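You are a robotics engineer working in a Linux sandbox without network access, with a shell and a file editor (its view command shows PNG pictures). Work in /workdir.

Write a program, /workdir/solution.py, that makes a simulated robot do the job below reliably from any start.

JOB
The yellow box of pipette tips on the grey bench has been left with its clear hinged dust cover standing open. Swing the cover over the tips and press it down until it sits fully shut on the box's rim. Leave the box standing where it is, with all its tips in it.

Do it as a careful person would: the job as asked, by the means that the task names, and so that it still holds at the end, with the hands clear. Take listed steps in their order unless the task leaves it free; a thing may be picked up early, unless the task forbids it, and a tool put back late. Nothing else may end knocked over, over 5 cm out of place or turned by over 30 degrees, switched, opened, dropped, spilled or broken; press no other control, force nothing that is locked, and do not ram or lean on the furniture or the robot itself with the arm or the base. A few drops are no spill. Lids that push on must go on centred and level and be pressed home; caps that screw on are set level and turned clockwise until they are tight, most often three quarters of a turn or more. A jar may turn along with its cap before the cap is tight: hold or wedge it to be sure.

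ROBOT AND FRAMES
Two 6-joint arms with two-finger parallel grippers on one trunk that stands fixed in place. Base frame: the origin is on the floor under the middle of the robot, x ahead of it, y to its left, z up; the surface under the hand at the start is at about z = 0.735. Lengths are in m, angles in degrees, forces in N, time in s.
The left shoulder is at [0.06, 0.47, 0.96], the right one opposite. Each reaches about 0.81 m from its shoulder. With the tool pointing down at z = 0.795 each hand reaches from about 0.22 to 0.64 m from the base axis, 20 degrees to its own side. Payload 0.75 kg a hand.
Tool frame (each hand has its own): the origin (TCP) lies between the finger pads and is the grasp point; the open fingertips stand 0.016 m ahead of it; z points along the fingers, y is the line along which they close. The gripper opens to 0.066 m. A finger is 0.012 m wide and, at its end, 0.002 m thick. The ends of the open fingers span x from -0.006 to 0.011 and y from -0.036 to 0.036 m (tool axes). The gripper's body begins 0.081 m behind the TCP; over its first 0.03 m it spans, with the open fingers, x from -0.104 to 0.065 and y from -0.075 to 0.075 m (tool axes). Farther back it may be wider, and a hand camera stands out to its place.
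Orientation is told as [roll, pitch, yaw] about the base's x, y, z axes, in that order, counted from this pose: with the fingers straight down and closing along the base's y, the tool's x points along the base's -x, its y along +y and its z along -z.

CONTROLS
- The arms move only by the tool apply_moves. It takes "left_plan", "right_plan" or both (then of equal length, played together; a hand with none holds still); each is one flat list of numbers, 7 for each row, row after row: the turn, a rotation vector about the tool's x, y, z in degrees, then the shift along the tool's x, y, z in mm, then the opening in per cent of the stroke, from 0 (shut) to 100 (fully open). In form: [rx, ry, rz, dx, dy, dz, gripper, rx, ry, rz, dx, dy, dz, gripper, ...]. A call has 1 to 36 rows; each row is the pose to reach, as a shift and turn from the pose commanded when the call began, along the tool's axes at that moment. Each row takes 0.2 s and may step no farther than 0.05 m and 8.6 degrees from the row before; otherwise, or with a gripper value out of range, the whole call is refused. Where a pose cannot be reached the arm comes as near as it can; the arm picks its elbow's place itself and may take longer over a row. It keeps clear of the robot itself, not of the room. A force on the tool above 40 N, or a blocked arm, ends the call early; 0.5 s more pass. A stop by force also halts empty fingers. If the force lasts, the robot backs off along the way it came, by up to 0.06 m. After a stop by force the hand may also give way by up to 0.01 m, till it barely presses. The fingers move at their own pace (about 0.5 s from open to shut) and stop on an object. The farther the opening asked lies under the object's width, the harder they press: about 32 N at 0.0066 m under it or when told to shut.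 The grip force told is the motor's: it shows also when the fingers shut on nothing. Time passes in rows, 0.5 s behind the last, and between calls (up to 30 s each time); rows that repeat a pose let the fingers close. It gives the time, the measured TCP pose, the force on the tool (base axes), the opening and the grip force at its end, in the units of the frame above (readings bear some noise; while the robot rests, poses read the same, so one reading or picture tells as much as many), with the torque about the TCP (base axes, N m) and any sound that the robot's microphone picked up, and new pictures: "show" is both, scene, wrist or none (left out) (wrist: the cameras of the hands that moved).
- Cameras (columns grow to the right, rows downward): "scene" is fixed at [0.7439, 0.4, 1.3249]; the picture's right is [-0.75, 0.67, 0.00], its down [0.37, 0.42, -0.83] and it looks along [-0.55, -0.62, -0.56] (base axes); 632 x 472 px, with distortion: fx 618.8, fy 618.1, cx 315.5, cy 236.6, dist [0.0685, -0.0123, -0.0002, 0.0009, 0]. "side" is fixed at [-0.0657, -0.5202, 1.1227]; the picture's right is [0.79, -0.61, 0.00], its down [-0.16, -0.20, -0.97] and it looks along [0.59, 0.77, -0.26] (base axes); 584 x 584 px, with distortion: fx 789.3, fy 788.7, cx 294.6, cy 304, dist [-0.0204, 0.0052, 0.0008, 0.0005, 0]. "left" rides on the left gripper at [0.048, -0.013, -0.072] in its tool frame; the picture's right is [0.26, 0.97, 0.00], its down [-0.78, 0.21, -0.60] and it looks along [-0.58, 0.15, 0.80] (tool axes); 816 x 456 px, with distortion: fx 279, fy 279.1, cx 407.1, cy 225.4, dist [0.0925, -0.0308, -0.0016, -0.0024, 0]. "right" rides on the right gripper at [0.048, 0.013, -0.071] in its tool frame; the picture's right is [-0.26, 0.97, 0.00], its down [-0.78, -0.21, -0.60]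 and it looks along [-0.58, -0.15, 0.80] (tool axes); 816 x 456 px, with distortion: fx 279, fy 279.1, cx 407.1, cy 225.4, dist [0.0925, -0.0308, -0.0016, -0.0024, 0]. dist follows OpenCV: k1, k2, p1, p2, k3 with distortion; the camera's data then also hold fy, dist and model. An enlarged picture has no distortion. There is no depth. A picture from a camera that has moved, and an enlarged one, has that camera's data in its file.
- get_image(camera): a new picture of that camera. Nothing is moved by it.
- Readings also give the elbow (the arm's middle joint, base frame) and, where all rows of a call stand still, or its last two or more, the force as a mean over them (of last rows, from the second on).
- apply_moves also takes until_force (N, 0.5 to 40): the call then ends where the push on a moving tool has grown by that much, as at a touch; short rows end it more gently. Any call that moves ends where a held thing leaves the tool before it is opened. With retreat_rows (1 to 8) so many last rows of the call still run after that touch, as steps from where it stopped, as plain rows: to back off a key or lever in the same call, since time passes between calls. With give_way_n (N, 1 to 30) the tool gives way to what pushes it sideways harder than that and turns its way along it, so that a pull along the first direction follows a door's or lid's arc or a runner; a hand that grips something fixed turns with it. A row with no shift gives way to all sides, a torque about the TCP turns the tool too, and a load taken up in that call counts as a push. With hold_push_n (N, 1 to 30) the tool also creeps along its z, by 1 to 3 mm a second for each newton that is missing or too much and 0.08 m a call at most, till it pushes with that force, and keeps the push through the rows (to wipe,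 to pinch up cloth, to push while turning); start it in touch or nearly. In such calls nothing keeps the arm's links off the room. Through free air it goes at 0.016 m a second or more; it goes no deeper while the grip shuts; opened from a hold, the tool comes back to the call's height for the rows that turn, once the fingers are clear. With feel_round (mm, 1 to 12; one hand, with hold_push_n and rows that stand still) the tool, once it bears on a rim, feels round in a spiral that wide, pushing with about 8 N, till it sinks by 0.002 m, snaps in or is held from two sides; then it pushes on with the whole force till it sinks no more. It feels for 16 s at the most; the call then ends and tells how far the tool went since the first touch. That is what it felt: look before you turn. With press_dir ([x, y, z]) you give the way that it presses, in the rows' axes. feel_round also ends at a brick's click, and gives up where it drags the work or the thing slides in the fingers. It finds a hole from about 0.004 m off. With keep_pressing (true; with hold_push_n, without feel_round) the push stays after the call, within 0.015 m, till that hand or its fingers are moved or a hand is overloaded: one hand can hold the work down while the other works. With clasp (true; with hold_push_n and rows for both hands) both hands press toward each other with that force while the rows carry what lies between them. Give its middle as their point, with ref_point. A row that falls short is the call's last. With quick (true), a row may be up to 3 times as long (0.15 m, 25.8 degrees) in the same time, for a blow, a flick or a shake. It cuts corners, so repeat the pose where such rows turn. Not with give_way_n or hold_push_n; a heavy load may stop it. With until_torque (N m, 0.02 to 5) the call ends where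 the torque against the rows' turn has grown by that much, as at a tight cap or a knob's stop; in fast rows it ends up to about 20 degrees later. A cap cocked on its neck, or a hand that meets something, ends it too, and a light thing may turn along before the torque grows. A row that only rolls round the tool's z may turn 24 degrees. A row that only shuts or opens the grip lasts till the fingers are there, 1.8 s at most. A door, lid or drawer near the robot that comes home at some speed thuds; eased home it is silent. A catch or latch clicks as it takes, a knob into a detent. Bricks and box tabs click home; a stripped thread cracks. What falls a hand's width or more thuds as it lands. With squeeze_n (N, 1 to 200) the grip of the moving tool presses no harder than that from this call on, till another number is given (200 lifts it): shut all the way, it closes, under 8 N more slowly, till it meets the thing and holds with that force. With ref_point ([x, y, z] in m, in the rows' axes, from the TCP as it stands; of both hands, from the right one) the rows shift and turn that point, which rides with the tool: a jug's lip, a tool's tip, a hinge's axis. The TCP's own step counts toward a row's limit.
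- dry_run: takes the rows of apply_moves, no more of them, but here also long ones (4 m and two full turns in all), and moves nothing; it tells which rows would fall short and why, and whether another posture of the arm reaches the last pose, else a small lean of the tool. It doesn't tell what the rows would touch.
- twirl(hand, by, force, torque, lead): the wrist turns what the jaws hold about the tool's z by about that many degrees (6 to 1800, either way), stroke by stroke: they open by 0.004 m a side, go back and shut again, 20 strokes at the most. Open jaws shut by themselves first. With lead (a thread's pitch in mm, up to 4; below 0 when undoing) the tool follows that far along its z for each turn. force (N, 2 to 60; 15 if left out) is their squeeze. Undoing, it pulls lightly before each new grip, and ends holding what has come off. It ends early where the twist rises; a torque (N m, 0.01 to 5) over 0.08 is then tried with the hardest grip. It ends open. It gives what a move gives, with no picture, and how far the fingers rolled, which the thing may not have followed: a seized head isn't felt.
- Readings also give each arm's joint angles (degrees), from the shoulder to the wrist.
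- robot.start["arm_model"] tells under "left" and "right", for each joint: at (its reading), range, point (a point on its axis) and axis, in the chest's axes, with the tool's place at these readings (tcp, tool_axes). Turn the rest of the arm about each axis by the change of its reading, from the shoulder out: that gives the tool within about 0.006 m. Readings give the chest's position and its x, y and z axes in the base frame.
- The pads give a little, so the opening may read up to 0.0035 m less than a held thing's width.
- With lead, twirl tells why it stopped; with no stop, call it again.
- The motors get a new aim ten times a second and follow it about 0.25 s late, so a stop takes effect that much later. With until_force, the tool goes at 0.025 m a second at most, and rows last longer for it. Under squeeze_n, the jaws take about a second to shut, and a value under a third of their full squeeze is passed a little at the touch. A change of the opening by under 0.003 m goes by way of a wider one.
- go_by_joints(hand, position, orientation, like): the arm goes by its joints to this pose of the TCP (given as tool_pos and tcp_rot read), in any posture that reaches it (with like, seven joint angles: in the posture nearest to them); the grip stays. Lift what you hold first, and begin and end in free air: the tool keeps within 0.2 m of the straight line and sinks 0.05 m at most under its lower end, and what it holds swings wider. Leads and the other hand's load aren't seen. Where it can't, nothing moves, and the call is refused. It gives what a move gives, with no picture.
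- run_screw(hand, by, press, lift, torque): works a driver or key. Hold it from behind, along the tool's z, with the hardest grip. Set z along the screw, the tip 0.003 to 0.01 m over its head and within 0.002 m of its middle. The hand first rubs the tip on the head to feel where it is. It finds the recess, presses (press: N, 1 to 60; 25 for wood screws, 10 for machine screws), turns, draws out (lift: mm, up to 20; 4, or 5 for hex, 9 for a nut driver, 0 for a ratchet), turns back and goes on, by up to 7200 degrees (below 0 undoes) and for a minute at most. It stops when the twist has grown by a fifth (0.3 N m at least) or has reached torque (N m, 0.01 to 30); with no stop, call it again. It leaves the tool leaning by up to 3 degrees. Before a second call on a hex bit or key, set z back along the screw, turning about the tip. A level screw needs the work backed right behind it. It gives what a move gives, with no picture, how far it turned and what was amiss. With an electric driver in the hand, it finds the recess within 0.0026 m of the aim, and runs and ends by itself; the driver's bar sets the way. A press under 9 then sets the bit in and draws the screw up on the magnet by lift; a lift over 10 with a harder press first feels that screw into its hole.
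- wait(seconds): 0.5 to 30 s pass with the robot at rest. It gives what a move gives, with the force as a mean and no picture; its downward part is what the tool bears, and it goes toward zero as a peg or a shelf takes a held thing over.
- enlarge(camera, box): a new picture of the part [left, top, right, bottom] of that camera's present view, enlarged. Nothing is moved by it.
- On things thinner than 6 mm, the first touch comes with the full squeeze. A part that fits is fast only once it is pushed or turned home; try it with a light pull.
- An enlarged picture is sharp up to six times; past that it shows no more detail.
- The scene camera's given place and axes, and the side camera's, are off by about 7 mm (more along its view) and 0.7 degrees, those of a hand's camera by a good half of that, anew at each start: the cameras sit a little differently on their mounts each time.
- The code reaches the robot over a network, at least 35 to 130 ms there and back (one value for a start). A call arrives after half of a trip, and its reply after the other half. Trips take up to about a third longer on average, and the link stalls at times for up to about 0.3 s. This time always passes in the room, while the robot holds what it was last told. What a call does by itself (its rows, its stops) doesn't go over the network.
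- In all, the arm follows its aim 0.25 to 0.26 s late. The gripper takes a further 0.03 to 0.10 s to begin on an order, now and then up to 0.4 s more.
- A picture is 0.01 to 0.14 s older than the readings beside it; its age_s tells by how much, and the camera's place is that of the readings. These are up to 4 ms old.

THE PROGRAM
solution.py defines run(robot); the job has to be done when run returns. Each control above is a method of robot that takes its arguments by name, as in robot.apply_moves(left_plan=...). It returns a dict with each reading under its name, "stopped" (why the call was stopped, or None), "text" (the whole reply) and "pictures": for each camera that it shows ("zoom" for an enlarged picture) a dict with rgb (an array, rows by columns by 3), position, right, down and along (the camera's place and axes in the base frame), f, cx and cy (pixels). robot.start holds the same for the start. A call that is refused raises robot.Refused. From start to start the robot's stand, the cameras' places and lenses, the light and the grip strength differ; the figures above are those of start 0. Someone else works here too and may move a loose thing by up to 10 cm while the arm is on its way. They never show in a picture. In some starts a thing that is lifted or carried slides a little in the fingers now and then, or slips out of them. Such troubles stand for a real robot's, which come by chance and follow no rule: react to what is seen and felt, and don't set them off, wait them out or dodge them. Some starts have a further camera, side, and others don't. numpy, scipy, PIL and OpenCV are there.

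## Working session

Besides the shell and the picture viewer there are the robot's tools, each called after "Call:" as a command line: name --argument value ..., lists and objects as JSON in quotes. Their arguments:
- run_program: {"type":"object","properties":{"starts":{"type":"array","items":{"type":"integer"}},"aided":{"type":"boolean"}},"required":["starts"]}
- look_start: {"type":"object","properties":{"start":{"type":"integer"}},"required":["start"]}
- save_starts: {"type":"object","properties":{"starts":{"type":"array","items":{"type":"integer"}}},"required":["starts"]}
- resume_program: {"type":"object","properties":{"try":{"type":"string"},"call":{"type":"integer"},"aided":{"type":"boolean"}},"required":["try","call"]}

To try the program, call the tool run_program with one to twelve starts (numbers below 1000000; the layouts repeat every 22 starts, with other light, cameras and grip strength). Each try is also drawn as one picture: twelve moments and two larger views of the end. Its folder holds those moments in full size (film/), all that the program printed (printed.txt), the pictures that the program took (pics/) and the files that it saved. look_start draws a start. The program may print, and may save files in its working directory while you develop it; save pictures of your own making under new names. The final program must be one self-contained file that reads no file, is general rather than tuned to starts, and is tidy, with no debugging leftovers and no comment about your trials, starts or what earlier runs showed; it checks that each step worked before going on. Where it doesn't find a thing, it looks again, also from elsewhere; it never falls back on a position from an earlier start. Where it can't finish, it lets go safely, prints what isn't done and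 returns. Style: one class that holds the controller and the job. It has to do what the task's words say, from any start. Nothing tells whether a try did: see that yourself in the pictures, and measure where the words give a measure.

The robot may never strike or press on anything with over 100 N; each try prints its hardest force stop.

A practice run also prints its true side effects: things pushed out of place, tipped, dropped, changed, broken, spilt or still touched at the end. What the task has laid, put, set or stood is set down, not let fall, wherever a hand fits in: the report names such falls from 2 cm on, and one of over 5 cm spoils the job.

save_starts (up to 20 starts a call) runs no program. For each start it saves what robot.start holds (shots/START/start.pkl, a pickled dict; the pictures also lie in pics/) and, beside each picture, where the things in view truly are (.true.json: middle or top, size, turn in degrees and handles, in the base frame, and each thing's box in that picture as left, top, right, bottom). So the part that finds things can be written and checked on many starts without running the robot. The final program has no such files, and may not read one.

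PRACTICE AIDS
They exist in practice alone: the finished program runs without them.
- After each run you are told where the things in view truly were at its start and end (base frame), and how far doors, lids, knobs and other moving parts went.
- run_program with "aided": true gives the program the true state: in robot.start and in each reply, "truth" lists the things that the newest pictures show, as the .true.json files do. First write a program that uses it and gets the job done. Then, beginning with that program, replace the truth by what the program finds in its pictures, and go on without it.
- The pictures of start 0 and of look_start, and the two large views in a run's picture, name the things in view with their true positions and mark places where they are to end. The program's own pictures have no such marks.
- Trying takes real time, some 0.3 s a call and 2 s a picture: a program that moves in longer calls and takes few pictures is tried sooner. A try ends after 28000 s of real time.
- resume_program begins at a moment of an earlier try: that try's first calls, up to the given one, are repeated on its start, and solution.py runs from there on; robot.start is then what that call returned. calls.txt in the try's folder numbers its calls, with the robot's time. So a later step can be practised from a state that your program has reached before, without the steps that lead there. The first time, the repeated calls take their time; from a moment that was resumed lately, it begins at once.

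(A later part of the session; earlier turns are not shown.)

View /workdir/m_scene.png

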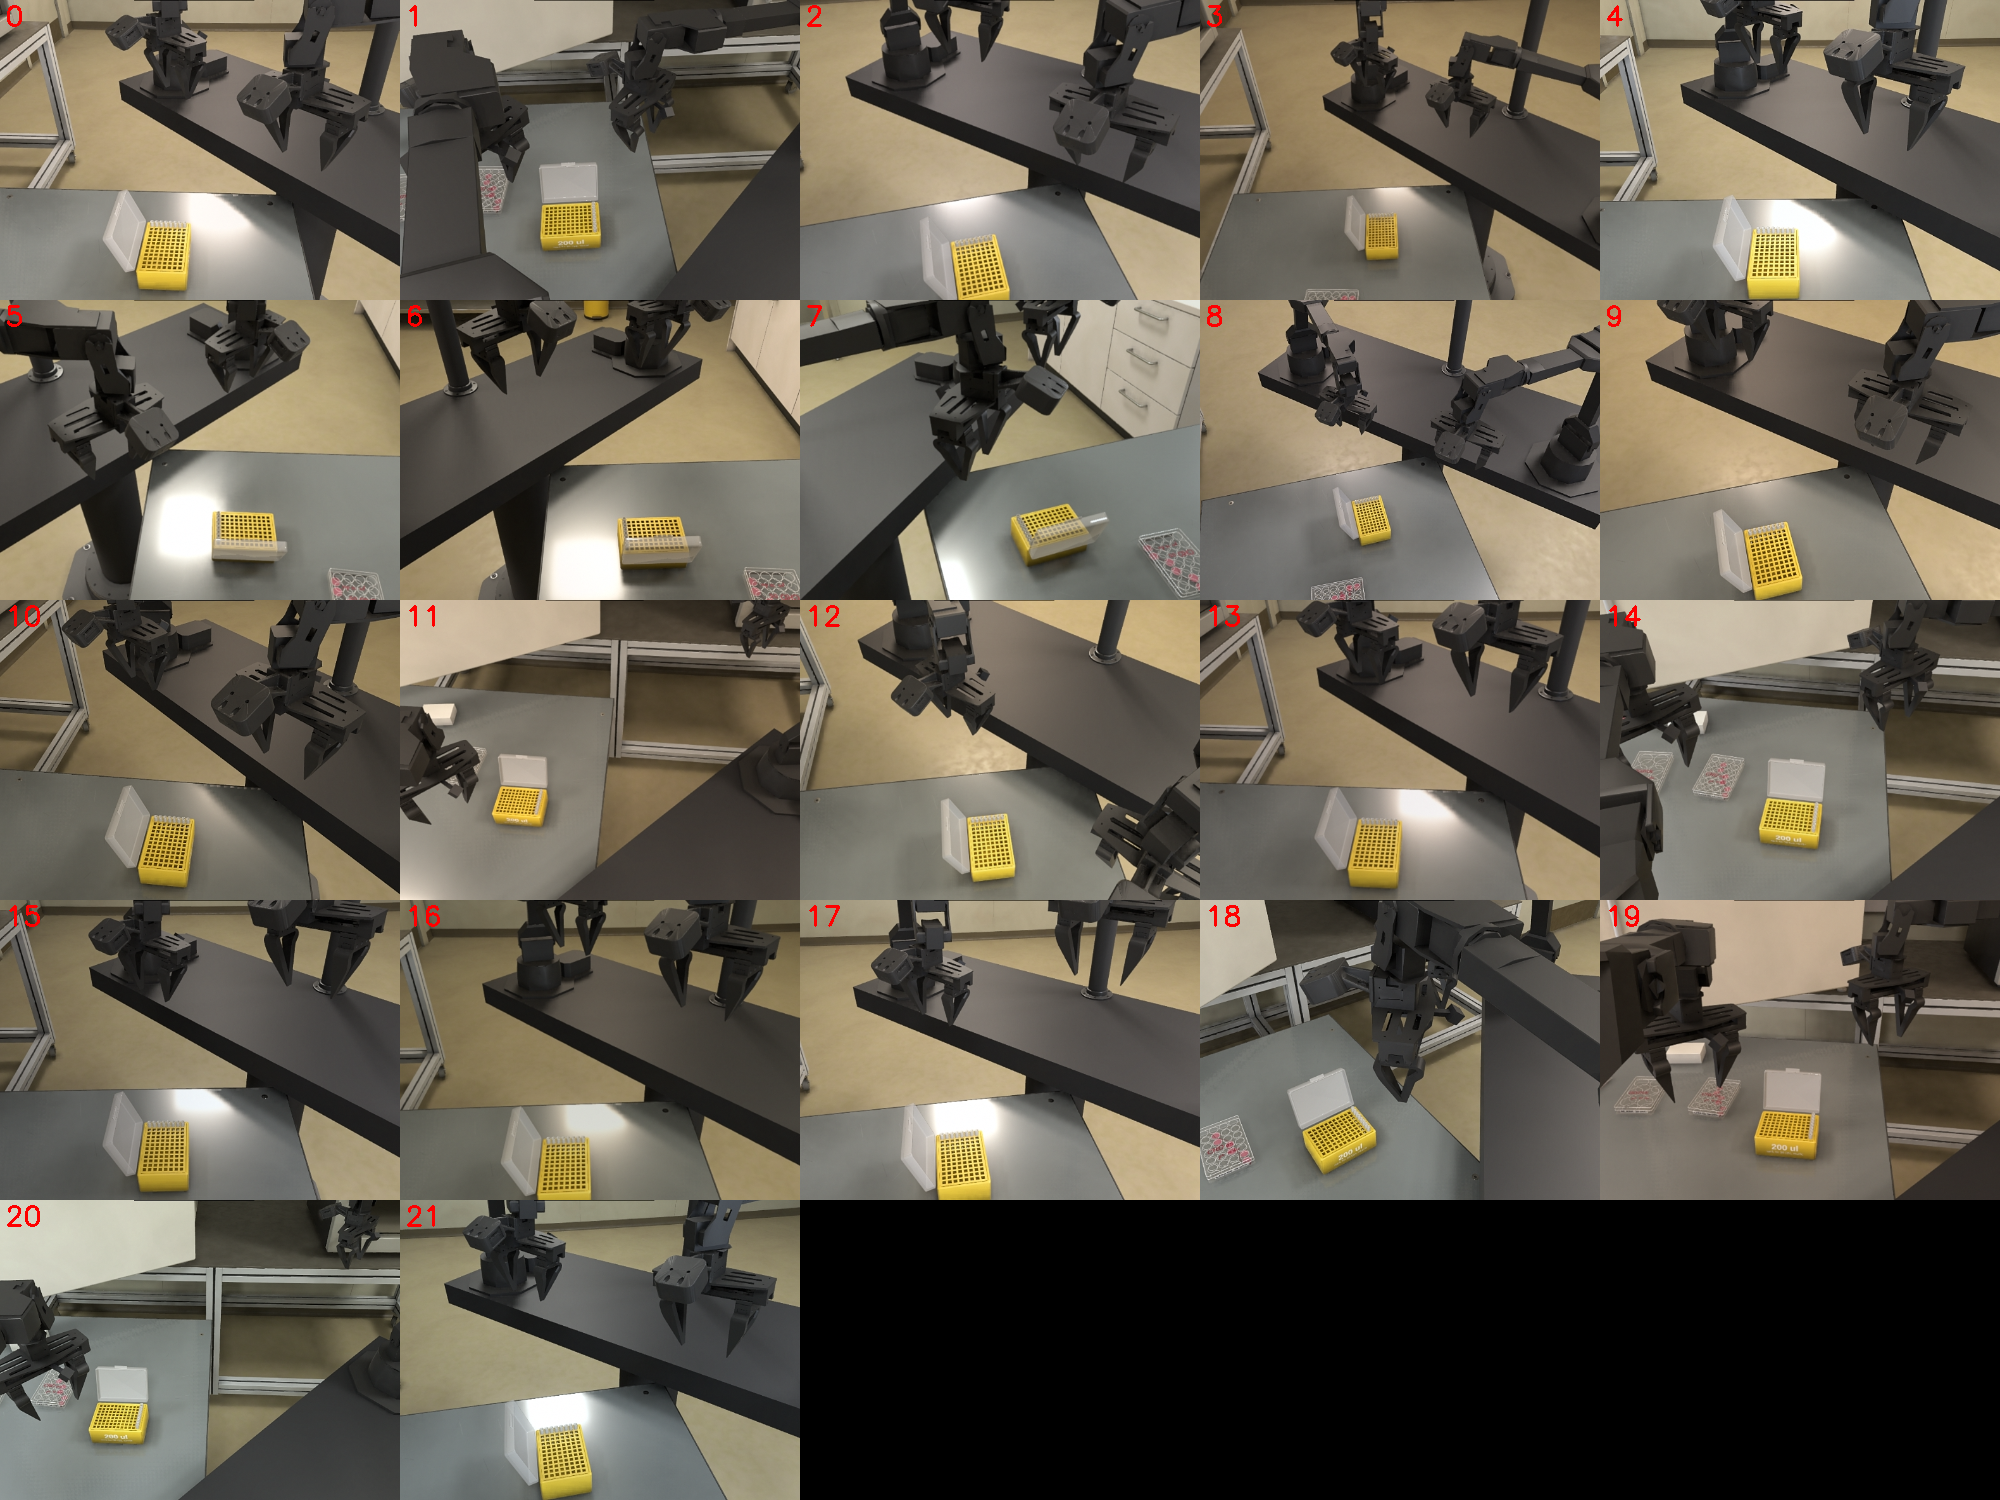

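View /workdir/m_side.png

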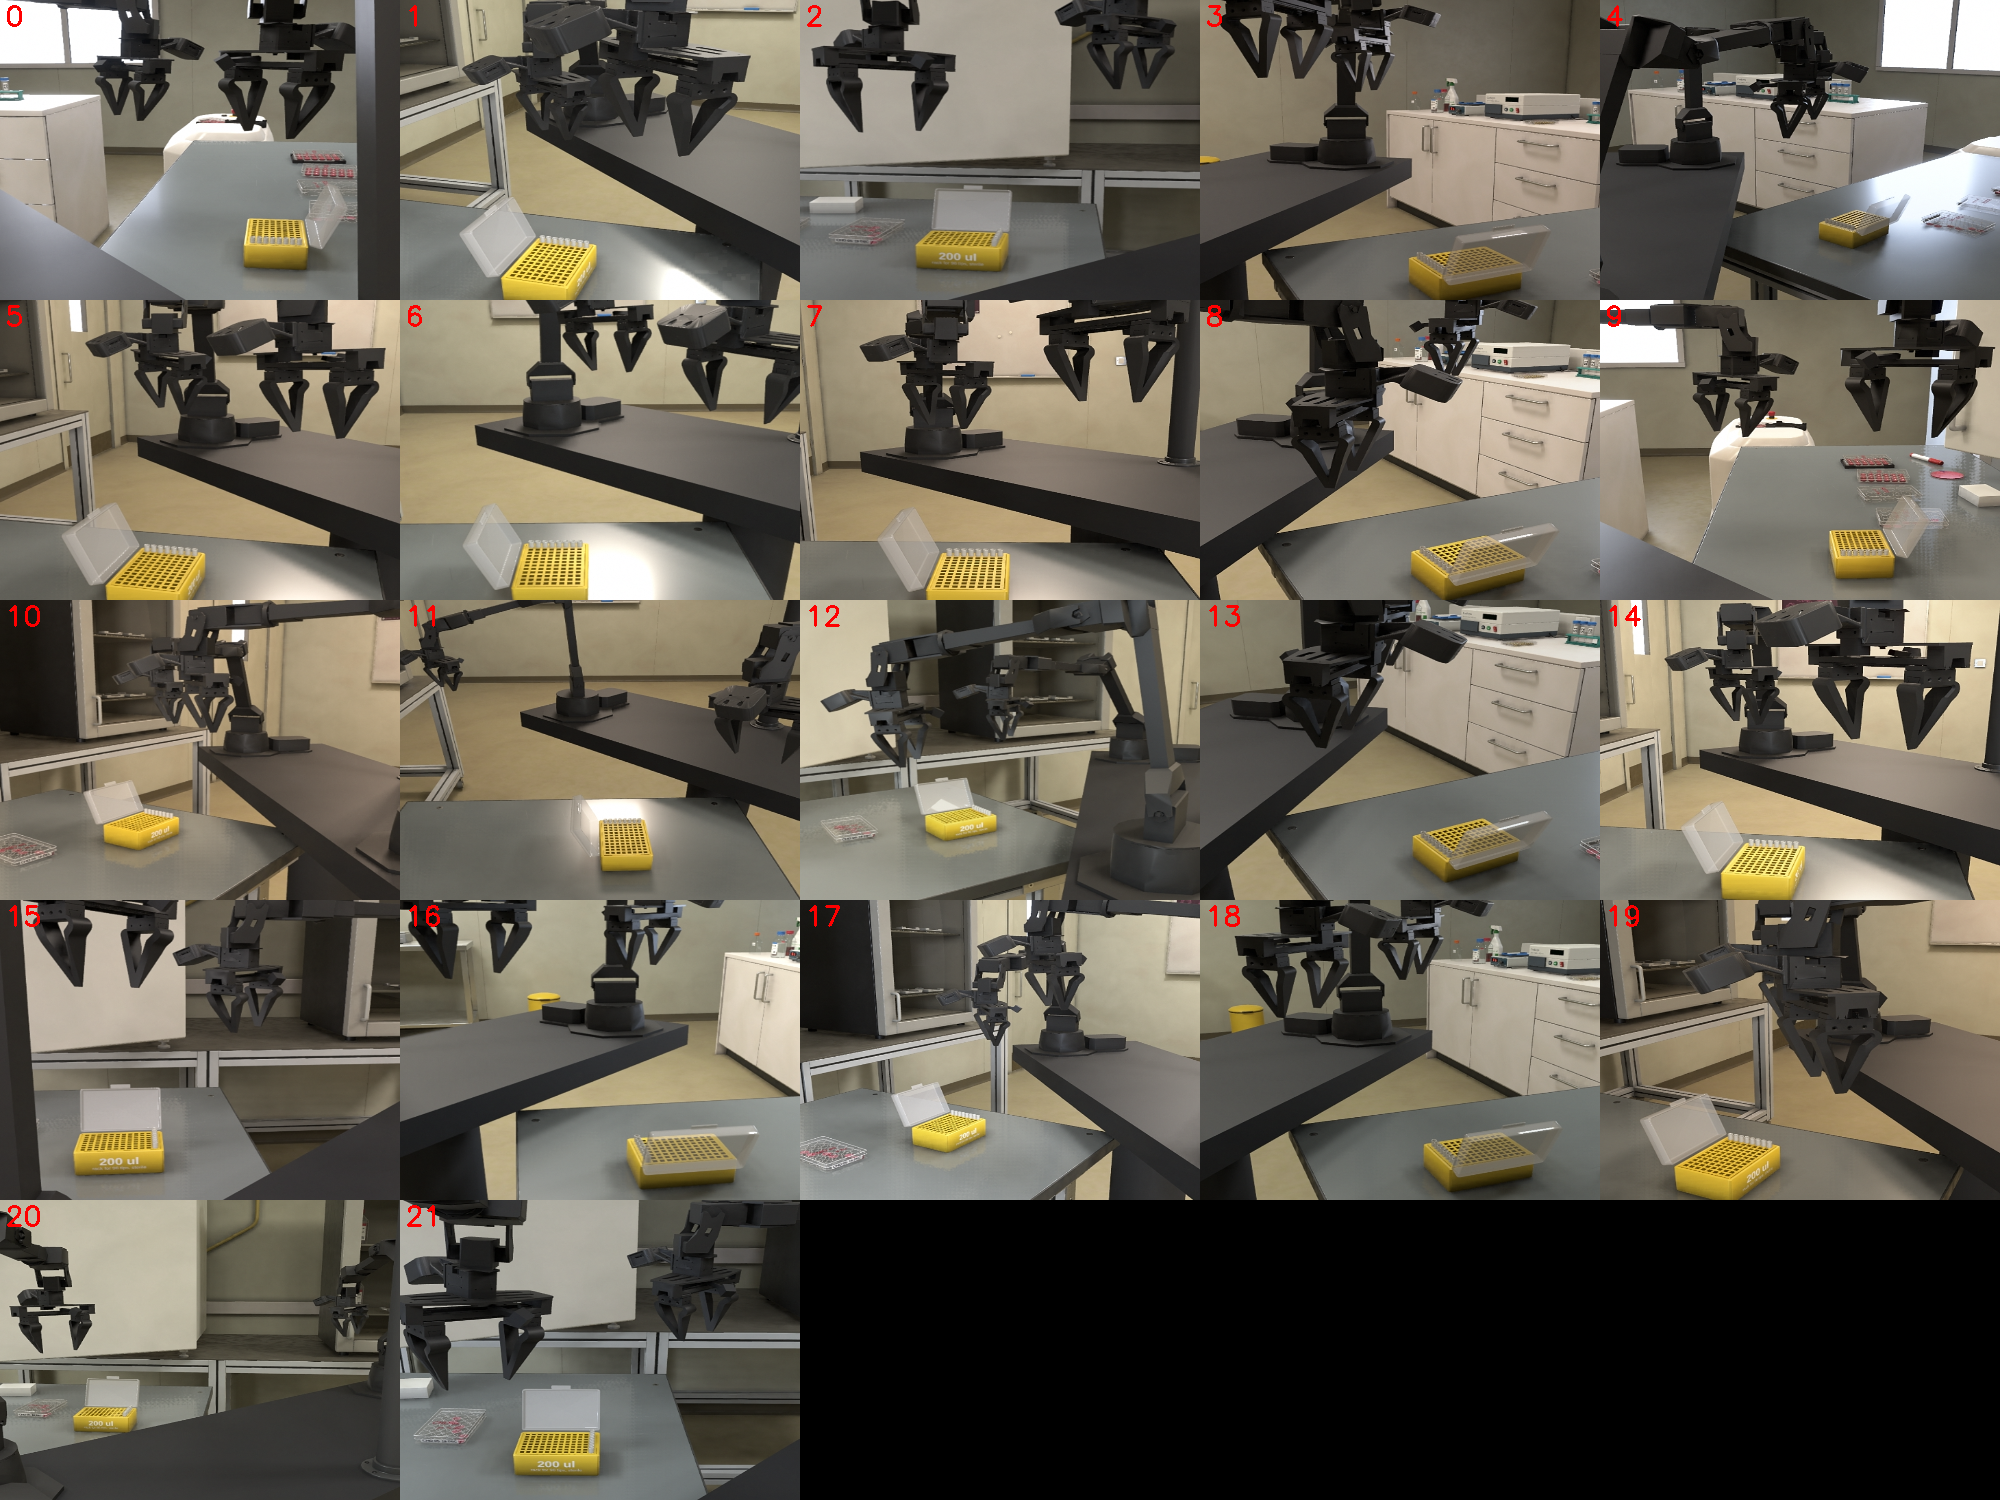

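View /workdir/m_right.png

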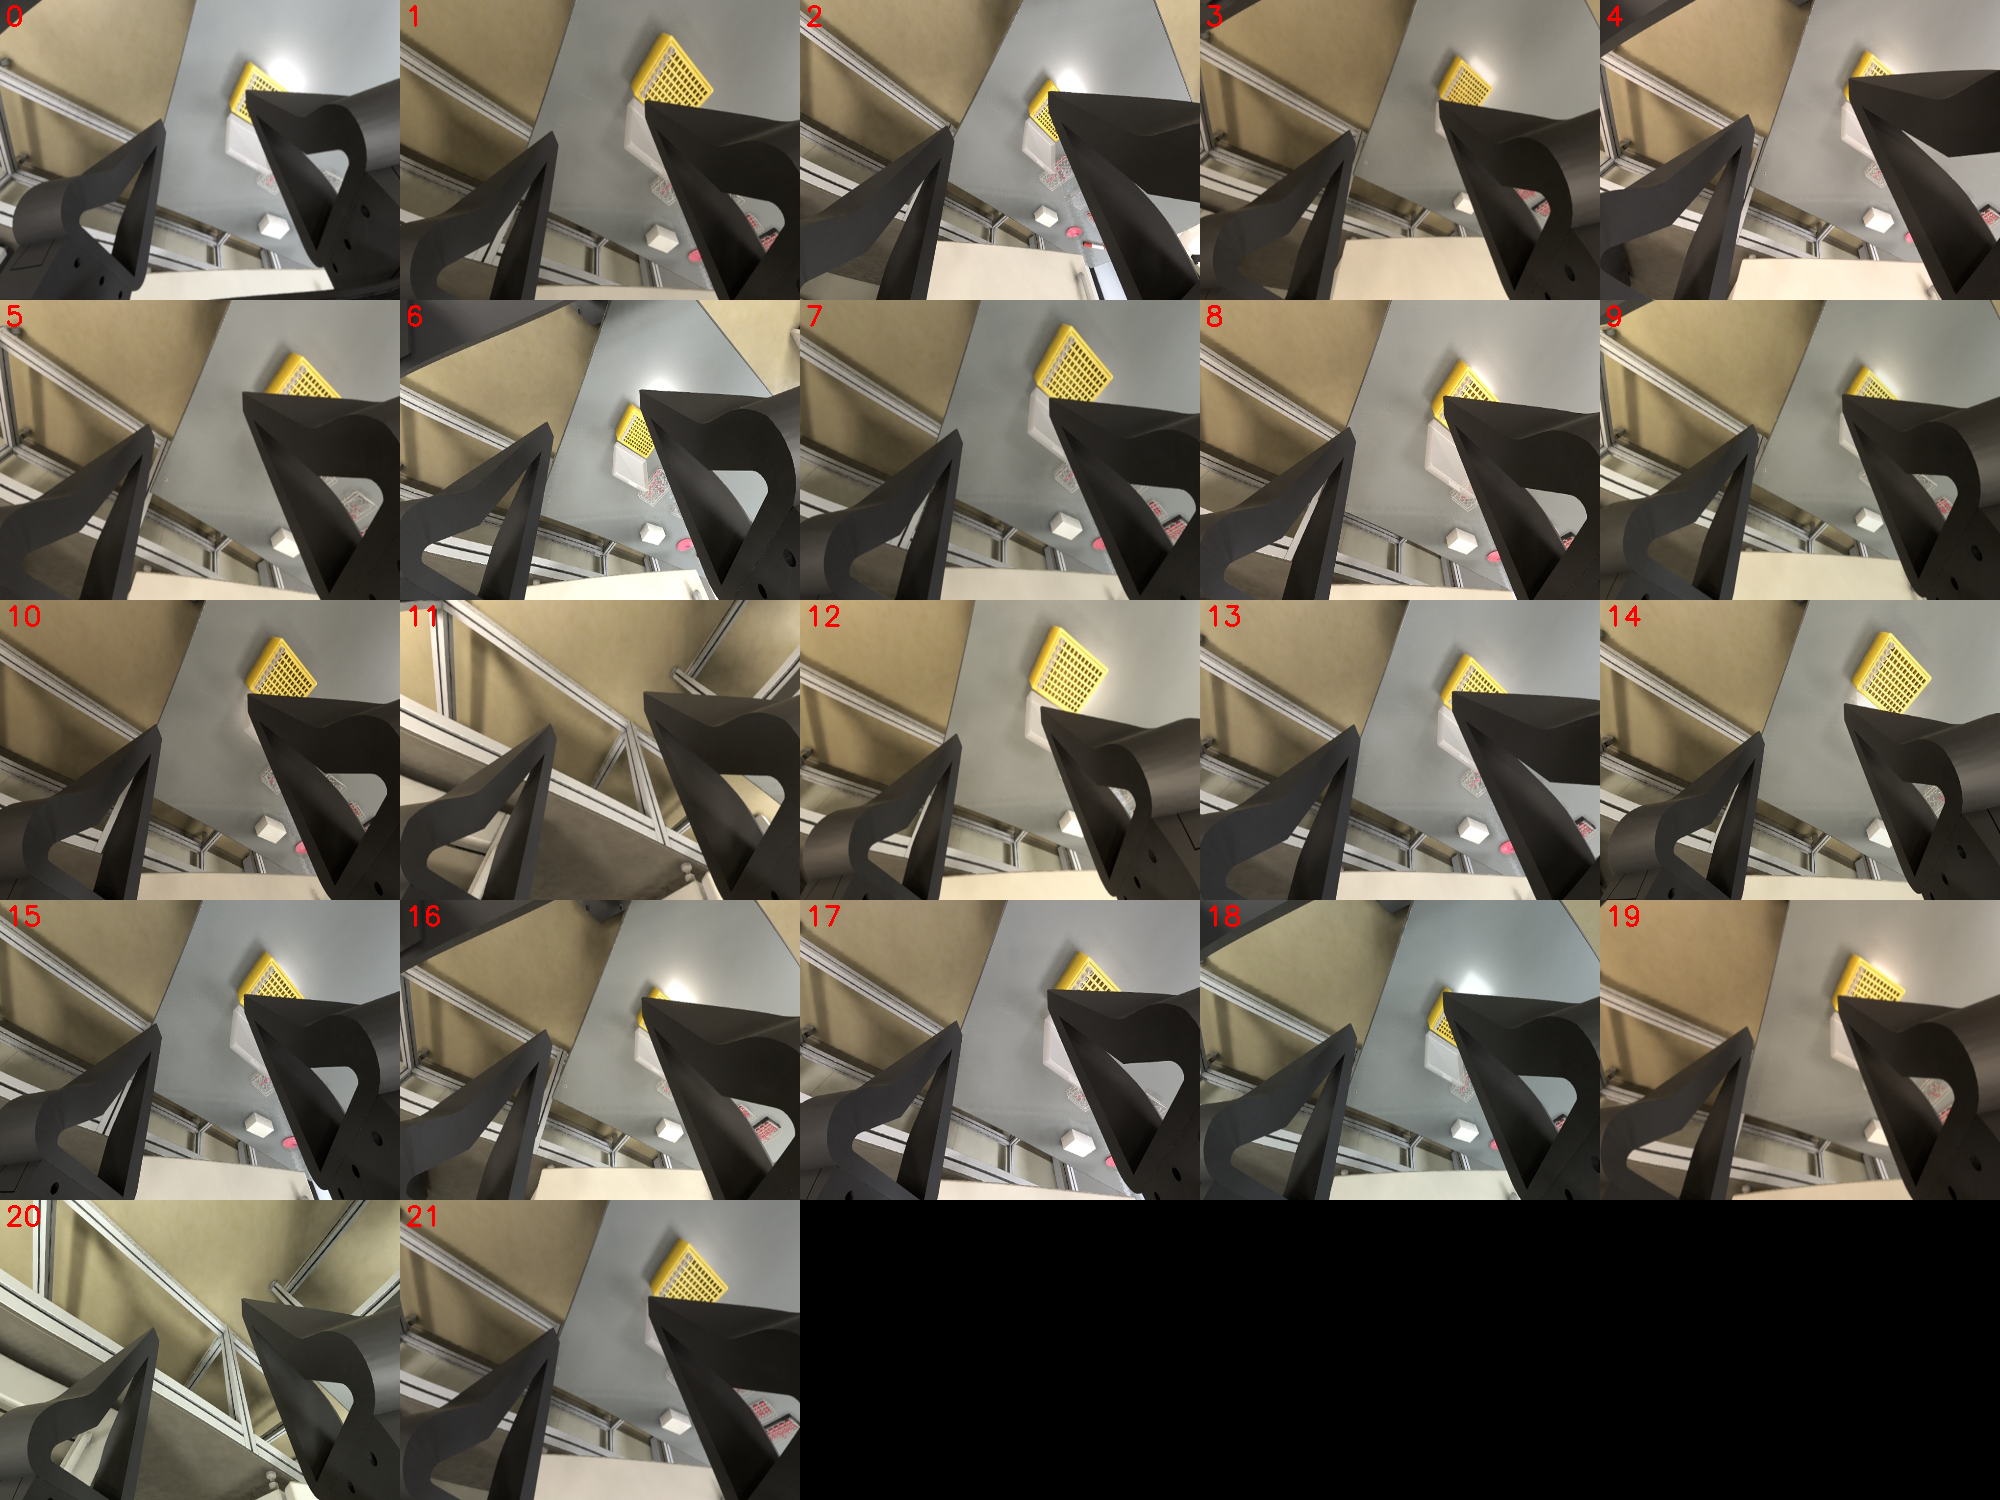

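```bash
cd /workdir; cat > solution.py <<'E'
import numpy as np, cv2, pickle
from scipy.spatial.transform import Rotation as Rot
R0=np.diag([-1.,1,-1])
def rotm(rpy): return Rot.from_euler('xyz',rpy,degrees=True).as_matrix()@R0
class J:
    def __init__(s,robot):
        s.r=robot; s.last=robot.start; s.h='left'
        s.R=rotm(s.last[s.h+'_tcp_rot']); s.p=np.array(s.last[s.h+'_tool_pos']); s.g=100
    def path(s,pts,R=None,g=None,step=0.03,**kw):
        R=s.R if R is None else R
        if g is not None: s.g=g
        rv=Rot.from_matrix(s.R.T@R).as_rotvec(degrees=True)
        P=[];q=s.p
        for p in pts:
            p=np.array(p,float)
            n=max(1,int(np.ceil(np.linalg.norm(p-q)/step)), int(np.ceil(np.linalg.norm(rv)/8/len(pts))))
            P+=[q+(p-q)*(i+1)/n for i in range(n)]; q=p
        rows=[]
        for i,p in enumerate(P):
            rows+=list(rv*(i+1)/len(P))+list(s.R.T@(p-s.p)*1000)+[s.g]
        s.last=s.r.apply_moves(**{s.h+'_plan':[float(x) for x in rows]},**kw)
        s.p=q; s.R=R
        s.log()
        return s.last
    def log(s):
        l=s.last;h=s.h
        print('t',l['time_s'],'cmd',np.round(s.p,4),'pos',l[h+'_tool_pos'],l[h+'_tcp_rot'],'F',l[h+'_ft_force'],'stop',l['stopped'],{k:v for k,v in l.items() if 'sound' in k})
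        for t in l.get('truth',[]) if isinstance(l.get('truth',[]),list) else l['truth'].get('things',[]):
            if t['name']=='pipette tip box': print('    box',t['centre'],t['yaw'],t['tilt'])
            if t['name']=='yellow tip box lid': print('    lid',t['now'])
def run(robot):
    j=J(robot)
    tr=robot.start['truth']; print(type(tr))
    th={t['name']:t for t in tr}
    c=np.array(th['pipette tip box']['centre']); pv=np.array(th['yellow tip box lid']['pivot'])
    f=c-pv; f[2]=0; f/=np.linalg.norm(f); up=np.array([0,0,1.])
    yaw=np.degrees(np.arctan2(-f[1],-f[0]))
    R=rotm([0,0,yaw])
    for cam in ('scene','side'):
        for t in tr:
            pass
    j.path([pv+f*0.09+up*0.13],R,g=100,show='both'); print(j.last['text'])
    j.path([pv+f*0.06+up*0.13],R,g=0,show='both')
    j.path([pv+f*0.06+up*0.14,pv-f*0.085+up*0.14],R,g=60,show='both')
    j.path([pv-f*0.085+up*0.07],R,show='both')
    def tip(th,u=0.065,h=0.026):
        th=np.radians(th)
        return pv+f*(u*np.cos(th)-h*np.sin(th))+up*(u*np.sin(th)+h*np.cos(th)+0.016)
    for a in (100,85,70,55,40,25,15,8,4,0):
        j.path([tip(a)],R,step=0.008,show='scene')
    for d in (0.003,0.006,0.010,0.015):
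        j.path([tip(0)-up*d],R,step=0.008,show='scene')
    print(j.last['text'])
    j.path([tip(0)+up*0.08],R,show='both')
E
```

```text
(no output)
```

Call:
run_program --starts '[0]' --aided true

```text
start 0: the program ran to its end; ended at 22 s after 19 calls; force stops 0; side effects: none; picture: runs/003_start0/film.png
truly, at the start (base frame, m): yellow tip box lid middle [0.507, -0.069, 0.819], turned to 110.5 degrees (shut 0.0, open 125.0); medium pipette tip middle [0.412, -0.043, 0.767], turned -135.0 degrees; medium pipette tip middle [0.418, -0.049, 0.767], turned -135.0 degrees; medium pipette tip middle [0.405, -0.037, 0.767], turned -135.0 degrees; medium pipette tip middle [0.424, -0.056, 0.767], turned -135.0 degrees; medium pipette tip middle [0.399, -0.03, 0.767], turned -135.0 degrees; medium pipette tip middle [0.431, -0.062, 0.767], turned -135.0 degrees; medium pipette tip middle [0.437, -0.069, 0.767], turned -135.0 degrees; medium pipette tip middle [0.443, -0.075, 0.767], turned -135.0 degrees; pipette tip box middle [0.456, -0.018, 0.758], turned -135.0 degrees
truly, at the end (base frame, m): yellow tip box lid middle [0.507, -0.069, 0.819], turned to 110.5 degrees (shut 0.0, open 125.0); medium pipette tip middle [0.399, -0.03, 0.767], turned -135.0 degrees; medium pipette tip middle [0.405, -0.037, 0.767], turned -135.0 degrees; medium pipette tip middle [0.412, -0.043, 0.767], turned -135.0 degrees; medium pipette tip middle [0.418, -0.049, 0.767], turned -135.0 degrees; medium pipette tip middle [0.424, -0.056, 0.767], turned -135.0 degrees; pipette tip box middle [0.456, -0.018, 0.758], turned -135.0 degrees; medium pipette tip middle [0.431, -0.062, 0.767], turned -135.0 degrees; medium pipette tip middle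 [0.437, -0.069, 0.767], turned -135.0 degrees; medium pipette tip middle [0.443, -0.075, 0.767], turned -135.0 degrees; plate lid middle [0.682, 0.032, 0.752], turned -139.0 degrees; cracked plate middle [0.682, 0.032, 0.745], turned -139.0 degrees
truly, parts that move: yellow tip box lid turns from 0 (shut) to 125 (open) degrees: 110.5 at the start, 110.5 to 110.5 on the way, 110.5 at the end
 lid 110.5
    box [0.456, -0.018, 0.758] -135.0 0
t 13.6 cmd [ 0.4531 -0.0151  0.848 ] pos [0.3313, 0.1091, 0.8365] [0.2, 1.2, -45.0] F [12.0, -15.7, -3.5] stop None {}
    lid 110.5
    box [0.456, -0.018, 0.758] -135.0 0
t 14.5 cmd [ 0.4474 -0.0094  0.8389] pos [0.3259, 0.116, 0.8277] [0.2, 1.2, -45.0] F [11.8, -14.3, -4.6] stop None {}
    lid 110.5
    box [0.456, -0.018, 0.758] -135.0 0
t 15.5 cmd [ 0.444  -0.006   0.8318] pos [0.3228, 0.1191, 0.8216] [0.2, 1.1, -45.0] F [11.8, -14.1, -3.3] stop None {}
    lid 110.5
    box [0.456, -0.018, 0.758] -135.0 0
t 16.3 cmd [ 0.4424 -0.0044  0.8275] pos [0.3213, 0.1198, 0.8188] [0.2, 0.8, -45.0] F [10.2, -11.9, -2.6] stop None {}
    lid 110.5
    box [0.456, -0.018, 0.758] -135.0 0
t 17.0 cmd [ 0.441 -0.003  0.823] pos [0.3194, 0.1206, 0.8157] [0.2, 0.7, -45.1] F [9.8, -12.0, -2.1] stop None {}
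    lid 110.5
    box [0.456, -0.018, 0.758] -135.0 0
t 17.8 cmd [ 0.441 -0.003  0.82 ] pos [0.3198, 0.1198, 0.8151] [0.1, 0.4, -45.1] F [7.8, -8.9, -0.9] stop None {}
    lid 110.5
    box [0.456, -0.018, 0.758] -135.0 0
t 18.6 cmd [ 0.441 -0.003  0.817] pos [0.3204, 0.1192, 0.8147] [0.1, 0.0, -45.1] F [5.8, -8.6, 1.6] stop None {}
    lid 110.5
    box [0.456, -0.018, 0.758] -135.0 0
t 19.3 cmd [ 0.441 -0.003  0.813] pos [0.3205, 0.119, 0.8134] [0.0, -0.3, -45.1] F [4.2, -4.4, 2.8] stop None {}
    lid 110.5
    box [0.456, -0.018, 0.758] -135.0 0
t 20.1 cmd [ 0.441 -0.003  0.808] pos [0.3207, 0.1187, 0.8117] [0.0, -0.7, -45.1] F [4.2, -3.7, 4.7] stop None {}
    lid 110.5
    box [0.456, -0.018, 0.758] -135.0 0
time_s: 20.1
left_tool_pos: [0.3207, 0.1187, 0.8117]
left_tcp_rot: [0.0, -0.7, -45.1]
left_ft_force: [4.2, -3.7, 4.7]
left_torque: [0.23, 0.24, -0.01]
left_finger_gap: 0.04
left_grasp_force: 0.0
left_joint angles: [53.5, 28.8, 0.0, 98.6, -0.1, 51.8, 8.4]
left_elbow: [0.1756, 0.3119, 1.1915]
right_tool_pos: [0.3299, -0.1291, 1.0243]
right_tcp_rot: [-0.7, 0.5, 0.0]
right_ft_force: [-1.6, -2.7, -0.2]
right_torque: [0.1, -0.04, 0.03]
right_finger_gap: 0.0658
right_grasp_force: 0.0
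right_joint angles: [51.6, 15.6, 0.0, 76.1, 0.0, 89.2, 51.6]
right_elbow: [0.1431, -0.3622, 1.2347]
left joints allow a turn about the tool's z of: [180.0, -160.0]
chest position: [-0.0001, -0.0002, 0.96]
chest axes: [[1.0, 0.0, 0.0], [0.0, 1.0, 0.0], [0.0, 0.0, 1.0]]
t 21.5 cmd [ 0.441 -0.003  0.903] pos [0.3169, 0.1232, 0.8878] [0.3, 1.5, -45.1] F [-1.3, 1.8, -8.2] stop None {}
    lid 110.5
    box [0.456, -0.018, 0.758] -135.0 0
```

```bash
cd /workdir; head -60 runs/003_start0/printed.txt | grep -v '^    '; cat runs/003_start0/calls.txt | cut -c1-300 | head; ls runs/003_start0 runs/003_start0/pics | head -30
```

```text
<class 'list'>
t 2.1 cmd [0.4234 0.0146 0.911 ] pos [0.4231, 0.0171, 0.912] [0.2, 0.0, -44.6] F [-18.2, 23.7, -5.5] stop None {}
time_s: 2.1
left_tool_pos: [0.4231, 0.0171, 0.912]
left_tcp_rot: [0.2, 0.0, -44.6]
left_ft_force: [-18.2, 23.7, -5.5]
left_torque: [-0.2, -0.02, -0.03]
left_finger_gap: 0.0662
left_grasp_force: 0.1
left_joint angles: [51.3, 56.2, 0.0, 27.1, -0.2, 96.7, 6.6]
left_elbow: [0.233, 0.2492, 1.0778]
right_tool_pos: [0.3297, -0.1293, 1.0236]
right_tcp_rot: [-0.7, 0.6, 0.0]
right_ft_force: [-4.1, -3.7, -3.1]
right_torque: [0.26, -0.14, -0.03]
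right_finger_gap: 0.0658
right_grasp_force: 0.0
right_joint angles: [51.6, 15.5, 0.0, 76.3, 0.1, 89.1, 51.6]
right_elbow: [0.1441, -0.3639, 1.2354]
left joints allow a turn about the tool's z of: [180.0, -160.0]
chest position: [-0.0001, -0.0002, 0.96]
chest axes: [[1.0, 0.0, 0.0], [0.0, 1.0, 0.0], [0.0, 0.0, 1.0]]
t 3.4 cmd [ 0.4446 -0.0066  0.911 ] pos [0.4269, 0.012, 0.9] [0.2, 0.7, -45.0] F [0.5, -1.2, -3.9] stop None {}
t 4.4 cmd [ 0.5471 -0.1091  0.921 ] pos [0.4249, 0.0141, 0.9039] [0.2, 1.3, -45.0] F [-0.5, -0.5, -6.1] stop None {}
t 5.6 cmd [ 0.5471 -0.1091  0.851 ] pos [0.4239, 0.0158, 0.8325] [0.3, 1.9, -45.0] F [24.1, -31.4, -2.2] stop None {}
t 7.6 cmd [ 0.5131 -0.0751  0.8565] pos [0.3925, 0.0505, 0.8409] [0.3, 1.6, -45.1] F [17.3, -20.8, -3.0] stop None {}
t 8.8 cmd [ 0.5013 -0.0633  0.864 ] pos [0.3791, 0.0616, 0.8493] [0.3, 1.5, -45.1] F [15.8, -19.6, -2.8] stop None {}
t 10.0 cmd [ 0.4886 -0.0506  0.867 ] pos [0.3669, 0.0754, 0.8539] [0.3, 1.5, -45.1] F [15.1, -16.6, -2.5] stop None {}
t 11.2 cmd [ 0.4757 -0.0377  0.8652] pos [0.3544, 0.0873, 0.8523] [0.3, 1.4, -45.0] F [13.9, -16.9, -2.7] stop None {}
t 12.4 cmd [ 0.4636 -0.0256  0.8587] pos [0.3423, 0.098, 0.8465] [0.2, 1.2, -45.0] F [12.5, -16.3, -3.0] stop None {}
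t 13.6 cmd [ 0.4531 -0.0151  0.848 ] pos [0.3313, 0.1091, 0.8365] [0.2, 1.2, -45.0] F [12.0, -15.7, -3.5] stop None {}
t 14.5 cmd [ 0.4474 -0.0094  0.8389] pos [0.3259, 0.116, 0.8277] [0.2, 1.2, -45.0] F [11.8, -14.3, -4.6] stop None {}
t 15.5 cmd [ 0.444  -0.006   0.8318] pos [0.3228, 0.1191, 0.8216] [0.2, 1.1, -45.0] F [11.8, -14.1, -3.3] stop None {}
t 16.3 cmd [ 0.4424 -0.0044  0.8275] pos [0.3213, 0.1198, 0.8188] [0.2, 0.8, -45.0] F [10.2, -11.9, -2.6] stop None {}
1 2.1 s apply_moves
2 3.4 s apply_moves
3 4.4 s apply_moves
4 5.6 s apply_moves
5 7.6 s apply_moves
6 8.8 s apply_moves
7 10.0 s apply_moves
8 11.2 s apply_moves
9 12.4 s apply_moves
10 13.6 s apply_moves
runs/003_start0:
calls.txt
film
film.png
pics
printed.txt
solution.py

runs/003_start0/pics:
000_left.json
000_left.png
000_right.json
000_right.png
000_scene.json
000_scene.png
000_side.json
000_side.png
001_left.json
001_left.png
001_scene.json
001_scene.png
002_left.json
002_left.png
002_scene.json
002_scene.png
003_left.json
003_left.png
003_scene.json
003_scene.png
004_left.json
```

```bash
cd /workdir; cat > kin.py <<'E'
import numpy as np,pickle
from scipy.spatial.transform import Rotation as Rot
from scipy.optimize import least_squares
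s=pickle.load(open('shots/0/start.pkl','rb'))
def fk(m,q):
    R=np.eye(3);t=np.zeros(3)
    for a,p,d in zip(m['axis'],m['point'],np.radians(np.array(q)-m['at'])):
        a=np.array(a);p=np.array(p)
        if np.linalg.norm(a)<.5: continue
        Ri=Rot.from_rotvec(a/np.linalg.norm(a)*d).as_matrix()
        t=t+R@(p-Ri@p);R=R@Ri
    return R@np.array(m['tcp'])+t+[0,0,.96],R@np.array(m['tool_axes']).T
def ik(m,p,R,q0=None):
    q0=np.array(m['at'] if q0 is None else q0)
    def f(q):
        pp,RR=fk(m,q); return np.r_[(pp-p)*1000,Rot.from_matrix(RR@R.T).as_rotvec()*200,(q-q0)*1e-3]
    r=least_squares(f,q0); return r.x,np.linalg.norm(r.fun[:6])
if __name__=='__main__':
  up=np.array([0,0,1.]);f=np.array([-1,1,0])/2**.5;ax=np.array([1,1,0])/2**.5
  m=s['arm_model']['right']
  for c in ([.456,-.018],[.421,.088],[.456,.053],[.53,.12],[.40,.18]):
    pv=np.r_[c,.781]-f*.044
    for tilt,az,roll in ((50,30,0),(50,45,0),(60,30,0),(60,30,60),(60,30,-60),(70,25,0)):
        t,a=np.radians([tilt,az])
        z=np.sin(t)*(np.cos(a)*ax+np.sin(a)*f)-np.cos(t)*up
        y=np.cross(up,z);y/=np.linalg.norm(y);x=np.cross(y,z)
        R=np.c_[x,y,z]@Rot.from_euler('z',roll,degrees=True).as_matrix()
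        out=[]
        for tip in (pv-f*.085+up*.12,pv-f*.08+up*.04,pv+f*.065+up*.026):
            q,e=ik(m,tip-.016*z,R); out.append(f'{np.round(np.delete(q,2)).astype(int)} e{e:.0f}')
        print(c,tilt,az,roll,*out)
E
python3 kin.py
```

```text
[0.456, -0.018] 50 30 0 [ 24  35  82  59  44 -88] e0 [  25   43   85   70   39 -102] e0 [ 42  40  93 -94 -25  72] e0
[0.456, -0.018] 50 45 0 [ 22  42  69  55  61 -93] e0 [  22   49   72  240  -55 -283] e0 [  38   44   84 -109  -39   75] e0
[0.456, -0.018] 60 30 0 [  22   35   87 -101  -45   72] e0 [ 23  44  88 -91 -43  58] e0 [ 41  42  98 -66 -32  43] e0
[0.456, -0.018] 60 30 60 [ 22  35  87  79  45 -48] e0 [ 23  44  88 -91 -43 118] e0 [ 41  42  98 -66 -32 103] e0
[0.456, -0.018] 60 30 -60 [  22   35   87 -101  -45   12] e0 [ 23  44  88 -90 -43  -2] e0 [ 41  42  98 -66 -32 -17] e0
[0.456, -0.018] 70 25 0 [ 22  36  95 -78 -45  52] e0 [ 23  46  94 -69 -48  39] e0 [ 42  45 102 -42 -42  23] e0
[0.421, 0.088] 50 30 0 [ 37  39  74  53  36 -73] e0 [ 37  47  76  66  31 -89] e0 [ 54  49  76  64  18 -77] e0
[0.421, 0.088] 50 45 0 [ 34  46  61  52  54 -81] e0 [  34   53   64 -121  -48   88] e0 [  50   53   67 -118  -34   95] e0
[0.421, 0.088] 60 30 0 [ 35  39  81  79  34 -99] e0 [ 36  48  82 -86 -33  63] e0 [ 53  49  82 -66 -21  53] e0
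[0.421, 0.088] 60 30 60 [ 35  39  81  79  34 -39] e0 [ 36  48  82 -86 -33 123] e0 [ 53  49  82 -66 -21 113] e0
[0.421, 0.088] 60 30 -60 [  35   39   81 -101  -34   21] e0 [ 36  48  82 -86 -33   3] e0 [ 53  49  82 -66 -21  -7] e0
[0.421, 0.088] 70 25 0 [ 36  39  89 -69 -34  52] e0 [ 36  49  88 -57 -38  38] e0 [ 54  51  87 -30 -31  21] e0
[0.456, 0.053] 50 30 0 [ 31  41  70  53  41 -76] e0 [ 32  48  73  64  36 -89] e0 [ 48  48  77  69  22 -85] e0
[0.456, 0.053] 50 45 0 [ 29  49  56  52  59 -83] e0 [  29   55   59 -303   53  268] e0 [  44   52   68 -118  -38   90] e0
[0.456, 0.053] 60 30 0 [ 30  41  77  76  39 -98] e0 [ 30  49  78 -92 -37  67] e0 [ 47  48  83 -72 -25  55] e0
[0.456, 0.053] 60 30 60 [ 30  41  77  76  39 -38] e0 [ 30  49  78 -92 -38 127] e0 [ 47  48  83 -72 -25 115] e0
[0.456, 0.053] 60 30 -60 [  30   41   77 -104  -39   22] e0 [ 30  49  78 -92 -37   6] e0 [ 47  48  83 -72 -25  -5] e0
[0.456, 0.053] 70 25 0 [ 30  40  86 -77 -38  57] e0 [ 31  50  85 -66 -41  43] e0 [ 48  50  88 -39 -34  26] e0
[0.53, 0.12] 50 30 0 [ 33  72  11  36  58 -49] e14 [ 34  79  11  38  53 -54] e10 [ 47  80  11  30  46 -40] e1
[0.53, 0.12] 50 45 0 [ 31  72  11  44  64 -64] e38 [ 32  79  11  46  59 -69] e34 [ 44  81  11  41  52 -59] e21
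[0.53, 0.12] 60 30 0 [ 32  73  14  48  53 -59] e0 [  32   76   22 -125  -45  110] e0 [  46   70   38 -120  -29  108] e0
[0.53, 0.12] 60 30 60 [32 73 14 48 53  1] e0 [ 32  77  22  55  46 -10] e0 [ 46  70  38  60  29 -12] e0
[0.53, 0.12] 60 30 -60 [  32   72   15 -132  -53   61] e0 [  32   76   22 -124  -45   49] e0 [  46   70   38   60   29 -132] e0
[0.53, 0.12] 70 25 0 [  32   61   44 -103  -36   91] e0 [ 33  70  43 -93 -35  79] e0 [ 47  68  50 -75 -22  66] e0
[0.4, 0.18] 50 30 0 [ 46  49  55  39  37 -53] e0 [ 46  56  58  49  29 -64] e0 [ 61  63  45  27  25 -34] e0
[0.4, 0.18] 50 45 0 [ 42  58  38  44  55 -64] e0 [ 43  63  42  50  47 -73] e0 [ 57  70  32  40  41 -55] e0
[0.4, 0.18] 60 30 0 [ 45  47  65  67  28 -81] e0 [ 45  55  66 -96 -26  81] e0 [  60   61   56 -105  -13   98] e0
[0.4, 0.18] 60 30 60 [ 45  47  65  67  28 -21] e0 [ 45  55  66 -96 -26 141] e0 [  60   61   56 -105  -13  158] e0
[0.4, 0.18] 60 30 -60 [  45   47   65 -113  -28   39] e0 [ 45  55  66 -96 -26  21] e0 [  60   61   56 -105  -13   38] e0
[0.4, 0.18] 70 25 0 [ 46  46  74 -71 -24  60] e0 [ 46  56  73 -55 -28  43] e0 [ 62  61  63 -29 -16  25] e0
```

```bash
cd /workdir; cat > exp_head.py <<'E'
import numpy as np, cv2, pickle
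from scipy.spatial.transform import Rotation as Rot
R0=np.diag([-1.,1,-1]); up=np.array([0,0,1.])
def rotm(rpy): return Rot.from_euler('xyz',rpy,degrees=True).as_matrix()@R0
def proj(p,X):
    d=np.array(X)-p['position']; x=d@p['right']/(d@p['along']); y=d@p['down']/(d@p['along'])
    return p['cx']+p['f']*x,p['cy']+p['f']*y
class J:
    def __init__(s,robot,h):
        s.r=robot; s.last=robot.start; s.h=h
        s.R=rotm(s.last[s.h+'_tcp_rot']); s.p=np.array(s.last[s.h+'_tool_pos']); s.g=100
    def path(s,pts,R=None,g=None,step=0.03,**kw):
        R=s.R if R is None else R
        if g is not None: s.g=g
        rv=Rot.from_matrix(s.R.T@R).as_rotvec(degrees=True)
        P=[];q=s.p
        for p in pts:
            p=np.array(p,float)-0.016*R[:,2]
            n=max(1,int(np.ceil(np.linalg.norm(p-q)/step)), int(np.ceil(np.linalg.norm(rv)/8/len(pts))))
            P+=[q+(p-q)*(i+1)/n for i in range(n)]; q=p
        rows=[]
        for i,p in enumerate(P):
            rows+=list(rv*(i+1)/len(P))+list(s.R.T@(p-s.p)*1000)+[s.g]
        s.last=s.r.apply_moves(**{s.h+'_plan':[float(x) for x in rows]},**kw)
        s.p=q; s.R=R
        s.log()
        return s.last
    def log(s):
        l=s.last;h=s.h
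        Rm=rotm(l[h+'_tcp_rot'])
        tip=np.array(l[h+'_tool_pos'])+0.016*Rm[:,2]
        o=''
        for t in l.get('truth',[]):
            if t['name']=='pipette tip box': o+=f" box {t['centre']} {t['yaw']} {t['tilt']}"
            if t['name']=='yellow tip box lid': o+=f" lid {t['now']}"
        snd=[x for x in l['text'].split('\n') if not x.startswith(('left','right','chest','time'))]
        print('t',l['time_s'],'tip',np.round(tip,4),'err',np.round((tip-s.p-0.016*s.R[:,2])*1000,1),'F',l[h+'_ft_force'],l['stopped'] or '',o,snd or '')
E
cat exp_head.py > solution.py; cat >> solution.py <<'E'
def run(robot):
    j=J(robot,'right')
    th={t['name']:t for t in robot.start['truth']}
    c=np.array(th['pipette tip box']['centre']); pv=np.array(th['yellow tip box lid']['pivot'])
    f=c-pv; f[2]=0; f/=np.linalg.norm(f); ax=np.cross(f,up)
    def zoom():
      for cam in ('scene','side'):
        p=robot.start['pictures'][cam]; u,v=proj(p,pv+up*0.02); r=p['f']*0.11/np.linalg.norm(pv-p['position'])
        H,W=p['rgb'].shape[:2]
        z=robot.enlarge(camera=cam,box=[int(max(0,u-r)),int(max(0,v-r)),int(min(W,u+r)),int(min(H,v+r))])
        print({k:(v.shape if k=='rgb' else v) for k,v in z['pictures']['zoom'].items()},list(z))
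    zoom()
    t,a=np.radians([50,30])
    z=np.sin(t)*(np.cos(a)*ax+np.sin(a)*f)-np.cos(t)*up
    y=np.cross(up,z);y/=np.linalg.norm(y);R=np.c_[np.cross(y,z),y,z]
    j.path([pv-f*0.085+up*0.14],R,g=0,show='both')
    j.path([pv-f*0.085+up*0.045],R,show='both')
    def tip(th,u=0.065,h=0.026):
        th=np.radians(th)
        return pv+f*(u*np.cos(th)-h*np.sin(th))+up*(u*np.sin(th)+h*np.cos(th))
    for a in (110,100,85,70,55,40,25,15,8,4,0):
        j.path([tip(a)],R,step=0.008,show='both')
    for d in (0.004,0.008,0.013,0.02,0.03):
        j.path([tip(0)-up*d],R,step=0.008,show='scene')
    print(j.last['text'])
    j.path([tip(0)+up*0.04,tip(0)+up*0.04-z*0.06],R,show='both')
    zoom()
E
```

```text
(no output)
```

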